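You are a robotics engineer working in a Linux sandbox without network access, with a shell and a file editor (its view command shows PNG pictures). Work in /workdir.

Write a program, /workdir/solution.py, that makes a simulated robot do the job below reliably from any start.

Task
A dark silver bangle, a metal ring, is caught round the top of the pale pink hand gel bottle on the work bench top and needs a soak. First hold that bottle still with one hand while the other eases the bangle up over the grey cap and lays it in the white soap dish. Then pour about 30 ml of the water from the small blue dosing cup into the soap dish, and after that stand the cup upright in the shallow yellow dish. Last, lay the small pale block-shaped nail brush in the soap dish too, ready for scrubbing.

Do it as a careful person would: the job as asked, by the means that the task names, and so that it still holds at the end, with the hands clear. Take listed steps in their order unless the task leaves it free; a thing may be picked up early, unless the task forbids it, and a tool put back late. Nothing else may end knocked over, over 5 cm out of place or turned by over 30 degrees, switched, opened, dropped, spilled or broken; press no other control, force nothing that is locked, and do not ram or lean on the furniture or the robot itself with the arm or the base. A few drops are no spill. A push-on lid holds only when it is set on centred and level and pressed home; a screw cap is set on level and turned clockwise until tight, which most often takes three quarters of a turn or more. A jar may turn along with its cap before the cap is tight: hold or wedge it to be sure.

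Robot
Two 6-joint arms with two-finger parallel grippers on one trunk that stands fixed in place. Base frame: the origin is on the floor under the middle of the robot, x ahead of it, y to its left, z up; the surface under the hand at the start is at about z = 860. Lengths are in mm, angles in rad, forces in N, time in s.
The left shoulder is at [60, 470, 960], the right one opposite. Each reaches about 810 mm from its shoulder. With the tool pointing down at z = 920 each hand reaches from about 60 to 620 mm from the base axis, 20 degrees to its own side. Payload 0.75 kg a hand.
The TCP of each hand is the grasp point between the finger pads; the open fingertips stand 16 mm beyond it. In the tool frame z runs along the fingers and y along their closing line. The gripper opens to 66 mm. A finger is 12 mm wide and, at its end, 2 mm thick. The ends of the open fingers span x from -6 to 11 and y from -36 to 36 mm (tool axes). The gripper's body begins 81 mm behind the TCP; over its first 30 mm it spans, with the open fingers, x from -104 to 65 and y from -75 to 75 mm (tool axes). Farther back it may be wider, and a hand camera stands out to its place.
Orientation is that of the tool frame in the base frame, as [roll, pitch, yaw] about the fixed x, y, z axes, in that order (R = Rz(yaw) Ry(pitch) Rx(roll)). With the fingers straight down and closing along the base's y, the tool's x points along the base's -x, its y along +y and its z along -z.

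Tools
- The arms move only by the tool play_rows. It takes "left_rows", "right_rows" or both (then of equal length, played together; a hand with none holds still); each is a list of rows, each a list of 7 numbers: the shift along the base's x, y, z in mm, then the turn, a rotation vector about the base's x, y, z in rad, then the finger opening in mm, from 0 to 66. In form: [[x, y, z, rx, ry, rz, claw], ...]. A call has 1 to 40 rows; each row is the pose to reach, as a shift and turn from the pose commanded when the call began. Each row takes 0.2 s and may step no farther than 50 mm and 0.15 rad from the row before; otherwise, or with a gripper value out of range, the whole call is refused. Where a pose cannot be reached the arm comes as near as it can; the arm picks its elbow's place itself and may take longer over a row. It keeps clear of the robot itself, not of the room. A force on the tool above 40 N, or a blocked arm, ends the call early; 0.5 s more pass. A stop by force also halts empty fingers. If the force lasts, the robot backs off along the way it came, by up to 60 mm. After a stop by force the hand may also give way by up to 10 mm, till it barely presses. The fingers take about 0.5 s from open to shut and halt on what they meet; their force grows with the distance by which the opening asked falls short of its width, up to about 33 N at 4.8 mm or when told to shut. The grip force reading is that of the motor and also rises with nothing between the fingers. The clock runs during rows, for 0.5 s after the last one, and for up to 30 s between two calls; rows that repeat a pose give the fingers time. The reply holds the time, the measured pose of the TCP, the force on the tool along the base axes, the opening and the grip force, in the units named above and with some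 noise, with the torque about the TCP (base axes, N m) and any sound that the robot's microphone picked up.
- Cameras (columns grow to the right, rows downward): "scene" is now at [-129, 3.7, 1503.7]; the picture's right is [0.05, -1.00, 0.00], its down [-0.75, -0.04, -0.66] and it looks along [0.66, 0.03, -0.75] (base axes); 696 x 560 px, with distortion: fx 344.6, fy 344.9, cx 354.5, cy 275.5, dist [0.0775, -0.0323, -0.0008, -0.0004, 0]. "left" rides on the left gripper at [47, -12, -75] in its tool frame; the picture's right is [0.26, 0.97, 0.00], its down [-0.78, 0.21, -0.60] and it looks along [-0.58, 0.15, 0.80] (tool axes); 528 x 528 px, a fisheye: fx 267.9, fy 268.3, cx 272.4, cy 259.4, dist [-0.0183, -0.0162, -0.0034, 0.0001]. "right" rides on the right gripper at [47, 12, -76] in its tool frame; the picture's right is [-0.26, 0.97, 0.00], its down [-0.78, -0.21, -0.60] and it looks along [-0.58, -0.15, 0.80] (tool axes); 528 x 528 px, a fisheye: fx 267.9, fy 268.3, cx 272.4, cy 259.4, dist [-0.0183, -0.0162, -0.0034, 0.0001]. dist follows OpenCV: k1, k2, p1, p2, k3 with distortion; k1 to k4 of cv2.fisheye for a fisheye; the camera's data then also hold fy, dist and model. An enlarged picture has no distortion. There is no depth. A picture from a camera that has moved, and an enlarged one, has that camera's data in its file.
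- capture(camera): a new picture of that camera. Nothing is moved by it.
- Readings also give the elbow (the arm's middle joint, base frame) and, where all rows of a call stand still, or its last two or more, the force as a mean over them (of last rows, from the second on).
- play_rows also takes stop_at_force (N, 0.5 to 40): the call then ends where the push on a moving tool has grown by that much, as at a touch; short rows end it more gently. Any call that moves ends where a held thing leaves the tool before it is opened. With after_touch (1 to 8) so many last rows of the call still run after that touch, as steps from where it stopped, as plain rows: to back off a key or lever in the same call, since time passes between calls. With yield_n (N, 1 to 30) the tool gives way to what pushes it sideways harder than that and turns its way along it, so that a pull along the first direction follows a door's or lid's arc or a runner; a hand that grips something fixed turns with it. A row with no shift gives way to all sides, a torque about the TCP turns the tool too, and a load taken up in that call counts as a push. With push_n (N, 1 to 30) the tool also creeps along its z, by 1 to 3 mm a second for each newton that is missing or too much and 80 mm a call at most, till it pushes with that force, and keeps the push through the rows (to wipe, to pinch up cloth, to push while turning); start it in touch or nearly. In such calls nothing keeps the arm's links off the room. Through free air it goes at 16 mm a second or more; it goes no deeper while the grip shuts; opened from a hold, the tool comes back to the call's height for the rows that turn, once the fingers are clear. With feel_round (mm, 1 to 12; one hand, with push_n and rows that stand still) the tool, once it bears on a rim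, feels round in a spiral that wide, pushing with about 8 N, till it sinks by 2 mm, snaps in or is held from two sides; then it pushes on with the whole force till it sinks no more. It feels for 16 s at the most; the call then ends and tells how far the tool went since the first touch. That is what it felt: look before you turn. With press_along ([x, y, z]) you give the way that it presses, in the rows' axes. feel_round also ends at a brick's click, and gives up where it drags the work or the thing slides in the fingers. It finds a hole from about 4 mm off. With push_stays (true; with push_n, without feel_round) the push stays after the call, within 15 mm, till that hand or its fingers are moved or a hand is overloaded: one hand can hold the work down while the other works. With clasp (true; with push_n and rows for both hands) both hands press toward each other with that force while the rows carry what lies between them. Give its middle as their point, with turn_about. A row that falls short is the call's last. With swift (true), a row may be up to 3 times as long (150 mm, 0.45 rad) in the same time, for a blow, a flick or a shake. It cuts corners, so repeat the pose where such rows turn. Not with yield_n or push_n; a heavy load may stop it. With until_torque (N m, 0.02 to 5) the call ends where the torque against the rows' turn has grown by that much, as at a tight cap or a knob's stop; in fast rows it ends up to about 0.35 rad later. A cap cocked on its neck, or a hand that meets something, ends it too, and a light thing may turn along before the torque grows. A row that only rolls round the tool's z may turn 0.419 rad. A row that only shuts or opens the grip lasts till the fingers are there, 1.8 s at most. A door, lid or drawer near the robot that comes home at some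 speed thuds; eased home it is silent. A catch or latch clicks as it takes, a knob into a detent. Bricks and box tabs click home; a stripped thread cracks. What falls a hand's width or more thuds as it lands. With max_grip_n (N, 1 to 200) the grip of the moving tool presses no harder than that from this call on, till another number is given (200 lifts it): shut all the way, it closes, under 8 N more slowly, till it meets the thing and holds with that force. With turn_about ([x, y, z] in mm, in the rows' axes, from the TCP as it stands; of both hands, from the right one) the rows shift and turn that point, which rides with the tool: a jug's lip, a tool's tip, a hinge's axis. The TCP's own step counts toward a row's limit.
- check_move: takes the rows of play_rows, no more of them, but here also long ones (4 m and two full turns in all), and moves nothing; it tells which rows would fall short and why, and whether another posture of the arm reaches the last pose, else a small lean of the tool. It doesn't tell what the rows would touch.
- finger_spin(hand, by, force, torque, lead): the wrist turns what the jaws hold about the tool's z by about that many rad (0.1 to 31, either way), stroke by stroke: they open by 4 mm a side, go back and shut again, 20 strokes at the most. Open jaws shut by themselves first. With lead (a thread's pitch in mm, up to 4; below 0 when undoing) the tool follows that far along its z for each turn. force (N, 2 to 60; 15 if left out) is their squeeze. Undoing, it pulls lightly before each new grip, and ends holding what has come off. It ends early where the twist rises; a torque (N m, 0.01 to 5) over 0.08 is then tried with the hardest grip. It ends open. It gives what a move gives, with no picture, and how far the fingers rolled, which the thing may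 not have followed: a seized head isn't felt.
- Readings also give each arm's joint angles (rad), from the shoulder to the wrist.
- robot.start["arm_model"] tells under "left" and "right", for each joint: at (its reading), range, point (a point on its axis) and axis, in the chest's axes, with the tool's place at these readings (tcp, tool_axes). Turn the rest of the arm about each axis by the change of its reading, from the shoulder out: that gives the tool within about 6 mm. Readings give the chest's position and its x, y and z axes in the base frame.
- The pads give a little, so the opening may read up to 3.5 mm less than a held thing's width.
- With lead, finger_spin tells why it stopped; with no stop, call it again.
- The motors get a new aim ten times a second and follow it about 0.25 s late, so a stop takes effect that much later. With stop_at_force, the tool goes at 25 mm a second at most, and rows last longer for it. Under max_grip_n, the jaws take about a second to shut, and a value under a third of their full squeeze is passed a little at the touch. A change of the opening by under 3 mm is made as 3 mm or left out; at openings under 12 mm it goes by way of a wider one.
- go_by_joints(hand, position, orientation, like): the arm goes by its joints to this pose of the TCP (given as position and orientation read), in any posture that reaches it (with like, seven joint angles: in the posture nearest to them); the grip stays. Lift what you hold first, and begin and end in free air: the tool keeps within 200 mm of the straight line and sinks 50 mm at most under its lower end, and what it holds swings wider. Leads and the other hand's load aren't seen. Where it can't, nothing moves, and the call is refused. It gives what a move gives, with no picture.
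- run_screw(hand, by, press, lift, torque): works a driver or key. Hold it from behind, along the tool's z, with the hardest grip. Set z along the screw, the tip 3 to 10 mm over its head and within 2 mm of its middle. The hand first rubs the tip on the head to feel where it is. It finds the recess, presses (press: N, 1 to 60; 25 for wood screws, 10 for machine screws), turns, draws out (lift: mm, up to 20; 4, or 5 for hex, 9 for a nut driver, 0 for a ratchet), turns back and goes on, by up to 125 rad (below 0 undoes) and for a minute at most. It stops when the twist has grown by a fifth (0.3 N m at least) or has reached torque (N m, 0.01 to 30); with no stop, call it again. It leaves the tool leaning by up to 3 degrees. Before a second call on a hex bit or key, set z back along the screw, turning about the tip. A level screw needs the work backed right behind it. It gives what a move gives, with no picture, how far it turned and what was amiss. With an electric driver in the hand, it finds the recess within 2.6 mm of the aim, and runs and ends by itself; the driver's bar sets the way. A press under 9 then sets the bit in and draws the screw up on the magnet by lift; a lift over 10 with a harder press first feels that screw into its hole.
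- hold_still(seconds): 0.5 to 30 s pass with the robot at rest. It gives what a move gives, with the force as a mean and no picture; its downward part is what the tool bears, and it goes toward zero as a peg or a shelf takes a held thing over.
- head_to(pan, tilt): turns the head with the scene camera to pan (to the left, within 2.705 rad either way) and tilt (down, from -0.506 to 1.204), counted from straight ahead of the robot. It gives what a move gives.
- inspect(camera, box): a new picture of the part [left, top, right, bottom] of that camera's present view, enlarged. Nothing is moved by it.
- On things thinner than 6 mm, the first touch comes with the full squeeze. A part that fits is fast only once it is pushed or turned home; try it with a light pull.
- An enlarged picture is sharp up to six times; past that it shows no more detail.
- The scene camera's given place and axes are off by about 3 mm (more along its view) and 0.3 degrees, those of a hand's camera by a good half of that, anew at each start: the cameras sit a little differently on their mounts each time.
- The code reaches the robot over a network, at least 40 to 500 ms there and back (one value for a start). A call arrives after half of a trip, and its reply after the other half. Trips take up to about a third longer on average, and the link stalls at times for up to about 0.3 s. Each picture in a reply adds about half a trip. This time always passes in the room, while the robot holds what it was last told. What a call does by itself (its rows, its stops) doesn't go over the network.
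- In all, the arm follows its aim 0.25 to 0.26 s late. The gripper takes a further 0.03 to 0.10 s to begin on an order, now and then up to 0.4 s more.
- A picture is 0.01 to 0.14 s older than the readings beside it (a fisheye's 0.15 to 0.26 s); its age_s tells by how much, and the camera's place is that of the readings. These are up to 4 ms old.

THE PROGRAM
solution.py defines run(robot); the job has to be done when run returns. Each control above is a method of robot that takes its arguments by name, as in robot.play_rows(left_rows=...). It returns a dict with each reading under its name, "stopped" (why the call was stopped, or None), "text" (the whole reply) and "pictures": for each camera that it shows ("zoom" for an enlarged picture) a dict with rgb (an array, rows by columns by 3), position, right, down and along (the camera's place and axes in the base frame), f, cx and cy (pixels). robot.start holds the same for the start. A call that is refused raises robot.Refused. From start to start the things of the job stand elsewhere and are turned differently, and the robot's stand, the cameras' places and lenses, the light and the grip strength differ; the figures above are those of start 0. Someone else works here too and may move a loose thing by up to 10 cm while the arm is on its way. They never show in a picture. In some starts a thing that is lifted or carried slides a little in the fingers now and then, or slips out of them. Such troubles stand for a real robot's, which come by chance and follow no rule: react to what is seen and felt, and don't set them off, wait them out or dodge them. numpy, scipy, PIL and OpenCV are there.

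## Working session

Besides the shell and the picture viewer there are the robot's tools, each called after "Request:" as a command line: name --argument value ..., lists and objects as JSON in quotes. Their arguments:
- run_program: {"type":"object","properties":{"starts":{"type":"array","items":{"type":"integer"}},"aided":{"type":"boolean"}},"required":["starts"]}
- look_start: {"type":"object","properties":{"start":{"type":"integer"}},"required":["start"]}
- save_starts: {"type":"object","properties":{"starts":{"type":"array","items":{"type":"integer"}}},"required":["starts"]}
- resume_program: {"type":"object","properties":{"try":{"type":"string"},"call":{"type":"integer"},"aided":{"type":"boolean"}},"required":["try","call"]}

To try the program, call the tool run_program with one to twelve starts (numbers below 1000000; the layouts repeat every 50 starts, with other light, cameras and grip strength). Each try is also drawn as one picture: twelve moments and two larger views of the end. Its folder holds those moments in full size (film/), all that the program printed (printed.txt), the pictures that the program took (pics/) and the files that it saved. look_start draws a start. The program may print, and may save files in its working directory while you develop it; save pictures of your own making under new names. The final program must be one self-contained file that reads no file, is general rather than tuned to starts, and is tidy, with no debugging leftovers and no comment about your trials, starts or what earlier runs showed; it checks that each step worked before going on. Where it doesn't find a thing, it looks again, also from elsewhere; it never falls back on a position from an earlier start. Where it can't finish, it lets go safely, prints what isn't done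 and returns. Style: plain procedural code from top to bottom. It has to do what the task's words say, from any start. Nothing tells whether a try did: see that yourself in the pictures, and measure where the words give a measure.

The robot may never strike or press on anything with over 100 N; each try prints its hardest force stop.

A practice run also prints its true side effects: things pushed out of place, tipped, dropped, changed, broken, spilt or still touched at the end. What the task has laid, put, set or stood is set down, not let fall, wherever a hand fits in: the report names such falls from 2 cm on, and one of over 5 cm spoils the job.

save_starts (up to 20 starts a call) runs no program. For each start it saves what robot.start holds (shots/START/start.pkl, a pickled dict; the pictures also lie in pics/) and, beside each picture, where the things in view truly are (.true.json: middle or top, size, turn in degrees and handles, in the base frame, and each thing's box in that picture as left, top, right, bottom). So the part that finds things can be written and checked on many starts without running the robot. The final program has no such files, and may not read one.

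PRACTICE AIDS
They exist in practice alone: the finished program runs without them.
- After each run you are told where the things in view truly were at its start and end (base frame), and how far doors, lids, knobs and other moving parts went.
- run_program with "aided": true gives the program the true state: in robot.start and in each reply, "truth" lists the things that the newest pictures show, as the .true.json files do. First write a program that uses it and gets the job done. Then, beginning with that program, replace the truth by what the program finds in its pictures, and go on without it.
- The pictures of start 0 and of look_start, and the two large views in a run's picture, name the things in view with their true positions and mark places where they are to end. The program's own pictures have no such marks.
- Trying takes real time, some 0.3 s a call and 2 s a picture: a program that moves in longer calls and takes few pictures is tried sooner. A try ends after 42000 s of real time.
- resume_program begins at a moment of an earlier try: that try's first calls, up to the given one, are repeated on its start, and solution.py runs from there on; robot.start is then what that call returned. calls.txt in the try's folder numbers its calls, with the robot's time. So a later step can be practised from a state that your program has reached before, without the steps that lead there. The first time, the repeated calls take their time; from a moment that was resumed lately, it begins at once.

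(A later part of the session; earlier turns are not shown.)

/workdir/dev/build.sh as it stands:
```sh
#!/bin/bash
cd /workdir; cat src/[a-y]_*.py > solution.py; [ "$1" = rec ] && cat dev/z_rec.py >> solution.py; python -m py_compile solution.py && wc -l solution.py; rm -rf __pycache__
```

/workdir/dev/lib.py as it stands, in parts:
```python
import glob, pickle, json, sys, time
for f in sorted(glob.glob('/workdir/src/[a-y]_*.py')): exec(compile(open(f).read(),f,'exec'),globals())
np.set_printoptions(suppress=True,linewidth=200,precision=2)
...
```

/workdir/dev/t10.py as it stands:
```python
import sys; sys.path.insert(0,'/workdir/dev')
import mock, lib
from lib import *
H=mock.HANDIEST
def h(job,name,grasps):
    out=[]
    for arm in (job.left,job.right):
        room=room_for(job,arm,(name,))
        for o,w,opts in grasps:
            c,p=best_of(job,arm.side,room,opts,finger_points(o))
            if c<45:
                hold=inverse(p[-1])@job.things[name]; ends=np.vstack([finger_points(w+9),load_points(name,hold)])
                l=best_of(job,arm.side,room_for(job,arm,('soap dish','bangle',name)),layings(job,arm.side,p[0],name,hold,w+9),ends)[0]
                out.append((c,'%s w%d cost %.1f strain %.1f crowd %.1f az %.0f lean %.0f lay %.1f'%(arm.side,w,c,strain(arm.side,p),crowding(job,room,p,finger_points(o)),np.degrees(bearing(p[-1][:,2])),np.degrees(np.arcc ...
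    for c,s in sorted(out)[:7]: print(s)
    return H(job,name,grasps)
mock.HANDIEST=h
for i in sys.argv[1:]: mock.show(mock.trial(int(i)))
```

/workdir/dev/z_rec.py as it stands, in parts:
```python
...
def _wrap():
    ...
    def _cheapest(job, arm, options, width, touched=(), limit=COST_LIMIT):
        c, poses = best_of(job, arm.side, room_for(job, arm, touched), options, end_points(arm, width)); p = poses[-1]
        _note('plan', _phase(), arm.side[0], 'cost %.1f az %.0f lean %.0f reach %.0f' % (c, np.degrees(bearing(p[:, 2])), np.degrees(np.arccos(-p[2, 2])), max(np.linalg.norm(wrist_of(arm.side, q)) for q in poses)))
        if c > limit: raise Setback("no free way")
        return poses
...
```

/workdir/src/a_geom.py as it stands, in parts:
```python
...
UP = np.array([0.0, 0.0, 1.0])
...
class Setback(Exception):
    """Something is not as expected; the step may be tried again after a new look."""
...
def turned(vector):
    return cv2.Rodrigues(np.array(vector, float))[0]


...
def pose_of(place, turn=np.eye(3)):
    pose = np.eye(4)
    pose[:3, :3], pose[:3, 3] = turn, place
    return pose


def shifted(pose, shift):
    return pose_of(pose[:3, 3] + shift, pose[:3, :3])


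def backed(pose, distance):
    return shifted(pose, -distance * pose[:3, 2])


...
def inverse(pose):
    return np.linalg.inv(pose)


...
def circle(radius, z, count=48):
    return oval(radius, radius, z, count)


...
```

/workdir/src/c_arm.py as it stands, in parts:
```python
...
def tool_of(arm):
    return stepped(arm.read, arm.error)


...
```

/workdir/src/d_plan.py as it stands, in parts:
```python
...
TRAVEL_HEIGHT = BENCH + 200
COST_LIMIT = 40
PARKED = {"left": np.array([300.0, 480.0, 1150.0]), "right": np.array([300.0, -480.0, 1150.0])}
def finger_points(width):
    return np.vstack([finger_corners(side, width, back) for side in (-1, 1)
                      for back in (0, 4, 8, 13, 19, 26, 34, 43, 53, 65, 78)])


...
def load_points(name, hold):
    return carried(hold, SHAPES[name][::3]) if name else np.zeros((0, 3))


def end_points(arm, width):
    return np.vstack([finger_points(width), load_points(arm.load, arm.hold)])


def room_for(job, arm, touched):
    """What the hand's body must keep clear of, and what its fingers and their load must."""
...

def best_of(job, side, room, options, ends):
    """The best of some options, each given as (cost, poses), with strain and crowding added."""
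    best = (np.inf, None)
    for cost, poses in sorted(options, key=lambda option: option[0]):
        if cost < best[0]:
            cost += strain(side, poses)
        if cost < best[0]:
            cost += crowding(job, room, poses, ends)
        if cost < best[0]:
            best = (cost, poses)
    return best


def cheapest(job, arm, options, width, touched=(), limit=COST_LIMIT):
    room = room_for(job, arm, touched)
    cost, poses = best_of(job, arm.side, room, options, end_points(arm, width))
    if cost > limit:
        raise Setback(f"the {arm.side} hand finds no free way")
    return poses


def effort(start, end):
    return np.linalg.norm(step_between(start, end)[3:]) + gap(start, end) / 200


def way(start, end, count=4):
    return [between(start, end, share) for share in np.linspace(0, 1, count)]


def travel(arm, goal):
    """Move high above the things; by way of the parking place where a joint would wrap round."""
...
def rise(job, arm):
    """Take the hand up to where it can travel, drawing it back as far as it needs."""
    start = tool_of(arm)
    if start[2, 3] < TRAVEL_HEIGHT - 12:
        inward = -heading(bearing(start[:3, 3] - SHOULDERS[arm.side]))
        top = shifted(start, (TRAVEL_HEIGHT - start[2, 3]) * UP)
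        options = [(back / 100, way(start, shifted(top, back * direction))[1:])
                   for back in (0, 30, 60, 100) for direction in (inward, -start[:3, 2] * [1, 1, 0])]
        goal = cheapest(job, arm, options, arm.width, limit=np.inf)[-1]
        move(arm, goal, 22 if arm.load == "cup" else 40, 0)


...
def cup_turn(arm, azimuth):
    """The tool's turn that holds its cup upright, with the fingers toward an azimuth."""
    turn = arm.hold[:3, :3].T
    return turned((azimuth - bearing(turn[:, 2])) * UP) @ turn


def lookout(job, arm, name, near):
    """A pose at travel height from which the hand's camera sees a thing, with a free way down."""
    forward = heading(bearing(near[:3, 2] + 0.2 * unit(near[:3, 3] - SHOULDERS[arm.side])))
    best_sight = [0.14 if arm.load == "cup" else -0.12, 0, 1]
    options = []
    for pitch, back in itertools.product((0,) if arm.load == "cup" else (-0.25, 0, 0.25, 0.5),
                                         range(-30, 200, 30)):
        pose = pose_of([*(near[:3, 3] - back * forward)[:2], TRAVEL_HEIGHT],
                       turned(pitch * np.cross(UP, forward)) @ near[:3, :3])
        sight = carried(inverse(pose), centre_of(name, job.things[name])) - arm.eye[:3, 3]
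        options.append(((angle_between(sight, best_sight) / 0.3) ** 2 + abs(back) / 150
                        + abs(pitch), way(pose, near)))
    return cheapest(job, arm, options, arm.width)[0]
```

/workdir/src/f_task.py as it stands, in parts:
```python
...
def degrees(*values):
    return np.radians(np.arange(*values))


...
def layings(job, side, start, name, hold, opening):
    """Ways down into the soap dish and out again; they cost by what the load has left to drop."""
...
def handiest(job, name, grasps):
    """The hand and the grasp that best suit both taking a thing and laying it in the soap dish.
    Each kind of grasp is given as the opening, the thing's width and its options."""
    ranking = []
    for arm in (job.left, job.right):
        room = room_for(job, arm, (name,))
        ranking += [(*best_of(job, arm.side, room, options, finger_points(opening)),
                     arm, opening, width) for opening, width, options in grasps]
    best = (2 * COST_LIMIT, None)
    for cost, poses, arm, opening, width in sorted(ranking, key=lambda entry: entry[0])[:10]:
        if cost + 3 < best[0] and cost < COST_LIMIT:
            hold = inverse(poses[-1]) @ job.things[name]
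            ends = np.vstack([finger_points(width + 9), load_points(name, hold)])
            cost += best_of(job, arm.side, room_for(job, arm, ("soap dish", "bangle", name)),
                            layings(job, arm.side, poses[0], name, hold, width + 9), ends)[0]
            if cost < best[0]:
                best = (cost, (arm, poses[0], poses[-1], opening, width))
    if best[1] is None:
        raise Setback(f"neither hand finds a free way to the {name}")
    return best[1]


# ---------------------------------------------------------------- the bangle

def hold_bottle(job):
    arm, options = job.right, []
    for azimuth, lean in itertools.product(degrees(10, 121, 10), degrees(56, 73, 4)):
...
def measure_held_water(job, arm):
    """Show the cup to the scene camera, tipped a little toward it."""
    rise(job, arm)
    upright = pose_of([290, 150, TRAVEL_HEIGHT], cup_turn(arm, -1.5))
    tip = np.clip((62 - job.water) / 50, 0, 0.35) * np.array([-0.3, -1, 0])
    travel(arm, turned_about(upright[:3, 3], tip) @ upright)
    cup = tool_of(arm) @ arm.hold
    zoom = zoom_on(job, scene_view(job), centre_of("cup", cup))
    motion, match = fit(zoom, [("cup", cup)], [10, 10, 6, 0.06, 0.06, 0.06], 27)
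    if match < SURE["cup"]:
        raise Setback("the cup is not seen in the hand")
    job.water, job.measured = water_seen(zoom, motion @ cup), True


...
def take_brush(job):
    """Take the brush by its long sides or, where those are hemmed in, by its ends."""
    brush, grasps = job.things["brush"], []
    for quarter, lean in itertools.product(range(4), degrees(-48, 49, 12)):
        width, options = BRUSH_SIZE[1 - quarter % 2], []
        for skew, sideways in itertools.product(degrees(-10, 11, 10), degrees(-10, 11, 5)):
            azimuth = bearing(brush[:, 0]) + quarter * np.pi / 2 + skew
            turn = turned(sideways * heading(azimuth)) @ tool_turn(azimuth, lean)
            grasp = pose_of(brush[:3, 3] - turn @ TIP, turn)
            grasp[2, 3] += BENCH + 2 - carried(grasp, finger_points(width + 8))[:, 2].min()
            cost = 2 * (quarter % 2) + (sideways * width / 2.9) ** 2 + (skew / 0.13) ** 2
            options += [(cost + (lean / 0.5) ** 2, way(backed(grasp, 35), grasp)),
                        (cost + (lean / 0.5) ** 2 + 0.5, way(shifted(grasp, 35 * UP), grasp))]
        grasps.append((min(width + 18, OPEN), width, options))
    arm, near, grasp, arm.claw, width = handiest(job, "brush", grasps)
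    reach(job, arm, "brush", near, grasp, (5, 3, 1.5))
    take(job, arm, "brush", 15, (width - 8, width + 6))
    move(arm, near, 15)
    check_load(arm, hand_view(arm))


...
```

```bash
cd /workdir && cat > dev/ed.py <<'E'
def sub(path, old, new, count=1):
    s=open(path).read(); assert s.count(old)>=1, (path, old); open(path,'w').write(s.replace(old,new,count))
def span(path, start, end, new):
    s=open(path).read(); a=s.index(start); b=s.index(end,a) if end else len(s); open(path,'w').write(s[:a]+new+s[b:])
A,B,C,D,L,T=['/workdir/src/'+n+'.py' for n in('a_geom','b_see','c_arm','d_plan','e_look','f_task')]
E
python - <<'E'
import sys; sys.path.insert(0,'dev')
from ed import *
span(D,'def best_of(','    for cost, poses in sorted','''def best_of(job, side, room, options, ends, limit=np.inf):
    """The best of some options, each given as (cost, poses), with strain and crowding added."""
    best = (limit, None)
''')
span(D,'def cheapest(','def effort(','''def cheapest(job, arm, options, width, touched=(), limit=COST_LIMIT):
    room = room_for(job, arm, touched)
    _, poses = best_of(job, arm.side, room, options, end_points(arm, width), limit)
    if poses is None:
        raise Setback(f"the {arm.side} hand finds no free way")
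    return poses


''')
sub(D,'COST_LIMIT = 40','COST_LIMIT = 60')
span(D,'''        inward = -heading''','''        goal = cheapest''','''        top = shifted(start, (TRAVEL_HEIGHT - start[2, 3]) * UP)
        options = [(np.linalg.norm(shift) / 100, way(start, shifted(top, shift), 7)[1:])
                   for radius in (0, 30, 60, 100) for shift in circle(radius, 0, 8)]
''')
span(D,'''    for pitch, back in itertools.product((0,) if''','''        sight = ''','''    pitches = (0,) if arm.load == "cup" else (-0.25, 0, 0.25, 0.5)
    left = np.cross(UP, forward)
    for pitch, back, aside in itertools.product(pitches, range(-30, 200, 30), range(-60, 61, 30)):
        pose = pose_of([*(near[:3, 3] - back * forward + aside * left)[:2], TRAVEL_HEIGHT],
                       turned(pitch * left) @ near[:3, :3])
''')
sub(D,'''abs(back) / 150
                        + abs(pitch), way(pose, near)))''','''abs(back) / 150
                        + abs(aside) / 50 + abs(pitch), way(pose, near, 6)))''')
span(T,'''    ranking = []
''','''    if best[1] is None:''','''    best = (2 * COST_LIMIT, None)
    for arm in (job.left, job.right):
        room, ranking, limit = room_for(job, arm, (name,)), [], min(best[0], COST_LIMIT)
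        for opening, width, options in grasps:
            cost, poses = best_of(job, arm.side, room, options, finger_points(opening), limit)
            if poses:
                ranking.append((cost, poses, opening, width))
                limit = min(limit, cost + 8)
        room = room_for(job, arm, ("soap dish", "bangle", name))
        for cost, poses, opening, width in sorted(ranking, key=lambda entry: entry[0])[:4]:
            if cost + 3 < best[0]:
                hold = inverse(poses[-1]) @ job.things[name]
                ends = np.vstack([finger_points(width + 9), load_points(name, hold)])
                options = layings(job, arm.side, poses[0], name, hold, width + 9)
                cost += best_of(job, arm.side, room, options, ends, best[0])[0]
                if cost < best[0]:
                    best = (cost, (arm, poses[0], poses[-1], opening, width))
''')
sub(T,'itertools.product(range(4), degrees(-48, 49, 12))','itertools.product((0, 2, 1, 3), degrees(-48, 49, 12))')
sub(T,'itertools.product(degrees(-10, 11, 10), degrees(-10, 11, 5))','itertools.product(degrees(-24, 25, 8), degrees(-15, 16, 5))')
sub(T,'(skew / 0.13) ** 2','(skew * width / 3.6) ** 2')
sub(T,'''            options += [(cost + (lean / 0.5) ** 2, way(backed(grasp, 35), grasp)),
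                        (cost + (lean / 0.5) ** 2 + 0.5, way(shifted(grasp, 35 * UP), grasp))]''',
'''            options += [(cost + (lean / 0.5) ** 2, [backed(grasp, 35), grasp]),
                        (cost + (lean / 0.5) ** 2 + 0.5, [shifted(grasp, 35 * UP), grasp])]''')
span(T,'''    upright = pose_of([290, 150''','''    cup = tool_of(arm) @ arm.hold''','''    tip = turned(np.clip((62 - job.water) / 50, 0, 0.35) * np.array([-0.3, -1, 0]))
    options = [(rising / 100, way(tool_of(arm), pose_of([290, 150, TRAVEL_HEIGHT + rising],
                                                        tip @ cup_turn(arm, -1.5)), 8))
               for rising in (0, 40, 80, 120)]
    travel(arm, cheapest(job, arm, options, arm.width)[-1])
''')
E
python dev/t10.py 14 40; time python dev/mock.py 8 38 6 30 37 48 23 21 28 31 0 1 2>&1 | cut -c1-140
```

```text
right w24 cost 24.1 strain 12.8 crowd 6.4 az -11 lean 19 lay 2.4
right w24 cost 35.6 strain 0.1 crowd 32.8 az 59 lean 24 lay 1.5
right w24 cost 37.5 strain 2.7 crowd 31.7 az 9 lean 16 lay 1.5
left w50 cost 41.5 strain 1.0 crowd 29.6 az -46 lean 48 lay 2.2
right w50 cost 41.6 strain 2.5 crowd 16.0 az -20 lean 28 lay 2.0
right w24 cost 44.4 strain 2.9 crowd 36.9 az 56 lean 24 lay 2.0
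14 t 195 bangle drop 14 tilt 34 [r w24 lean 19 8.0s] brush drop 4 tilt 4 
      -twist -174 lay_brush/take_brush/reach/approach 
      body 10 lay_brush/take_brush/reach 
      -cost -16 lay_brush/take_brush/reach/approach/lookout
right w24 cost 10.5 strain 1.5 crowd 3.3 az -15 lean 16 lay 2.5
right w24 cost 18.0 strain 3.7 crowd 5.4 az -38 lean 28 lay 2.3
right w50 cost 21.6 strain 5.8 crowd 11.4 az 8 lean 5 lay 4.2
right w24 cost 22.1 strain 4.9 crowd 8.8 az -27 lean 19 lay 2.9
right w50 cost 22.5 strain 8.3 crowd 6.2 az 16 lean 5 lay 4.0
right w24 cost 22.8 strain 0.1 crowd 19.1 az -21 lean 26 lay 1.9
right w50 cost 27.5 strain 10.3 crowd 2.2 az -35 lean 16 lay 3.1
40 t 177 bangle drop 14 tilt 34 [r w24 lean 16 8.7s] brush drop 7 tilt 9 
      body 9 lay_brush/take_brush/reach/approach
8 t 174 bangle drop 18 tilt 30 [l w50 lean 48 3.1s] brush drop 12 tilt 8
38 t 176 bangle drop 14 tilt 34 [l w24 lean 24 1.0s] brush drop 3 tilt 0
6 t 176 bangle drop 22 tilt 48 [r w24 lean 12 2.7s] brush drop 4 tilt 4 
      -cost -15 soak_bangle/lay_in_soap_dish/plan
30 t 178 bangle drop 14 tilt 34 [r w24 lean 0 2.0s] brush drop 2 tilt 0
37 t 174 bangle drop 20 tilt 47 [r w24 lean 0 2.2s] brush drop 6 tilt 8 
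      -cost -12 soak_bangle/lay_in_soap_dish/plan
48 t 179 bangle drop 14 tilt 35 [l w24 lean 0 0.7s] brush drop 2 tilt 0 
      -reach -594 soak_bangle/survey/park/travel
23 t 176 bangle drop 22 tilt 48 [r w24 lean 0 2.1s] brush drop 7 tilt 24 
      clutter 16 pour_water/pour 
      -cost -15 soak_bangle/lay_in_soap_dish/plan
21 t 175 bangle drop 14 tilt 34 [r w24 lean 36 2.4s] brush drop 8 tilt 13
28 t 176 bangle drop 14 tilt 35 [l w24 lean 24 1.9s] brush drop 6 tilt 11
31 t 184 bangle drop 15 tilt 35 [l w50 lean 0 2.9s] brush drop 4 tilt 8
0 t 184 bangle drop 12 tilt 30 [r w24 lean 12 1.2s] brush drop 8 tilt 12
1 t 175 bangle drop 14 tilt 34 [r w24 lean 24 1.8s] brush drop 6 tilt 8
real	0m31.616s
user	1m0.639s
sys	0m0.199s
```

```bash
cd /workdir && sed -i 's/        c, poses = best_of(job, arm.side, room_for(job, arm, touched), options, end_points(arm, width)); p = poses\[-1\]/        c, poses = best_of(job, arm.side, room_for(job, arm, touched), options, end_points(arm, width)); p = poses[-1]/' dev/z_rec.py && python dev/mock.py 2>&1 | grep -B1 -E '^ |Setback|Not done' | cut -c1-120; dev/build.sh rec
```

```text
6 t 176 bangle drop 22 tilt 48 [r w24 lean 12 2.8s] brush drop 4 tilt 4 
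      -cost -15 soak_bangle/lay_in_soap_dish/plan
--
14 t 195 bangle drop 14 tilt 34 [r w24 lean 19 2.5s] brush drop 4 tilt 4 
      -twist -174 lay_brush/take_brush/reach/approach 
      body 10 lay_brush/take_brush/reach 
      -cost -16 lay_brush/take_brush/reach/approach/lookout
--
23 t 176 bangle drop 22 tilt 48 [r w24 lean 0 2.2s] brush drop 7 tilt 24 
      clutter 16 pour_water/pour 
      -cost -15 soak_bangle/lay_in_soap_dish/plan
--
37 t 174 bangle drop 20 tilt 47 [r w24 lean 0 2.3s] brush drop 6 tilt 8 
      -cost -12 soak_bangle/lay_in_soap_dish/plan
--
40 t 177 bangle drop 14 tilt 34 [r w24 lean 16 2.0s] brush drop 7 tilt 9 
      body 9 lay_brush/take_brush/reach/approach
--
48 t 179 bangle drop 14 tilt 35 [l w24 lean 0 0.7s] brush drop 2 tilt 0 
      -reach -594 soak_bangle/survey/park/travel
1482 solution.py
```

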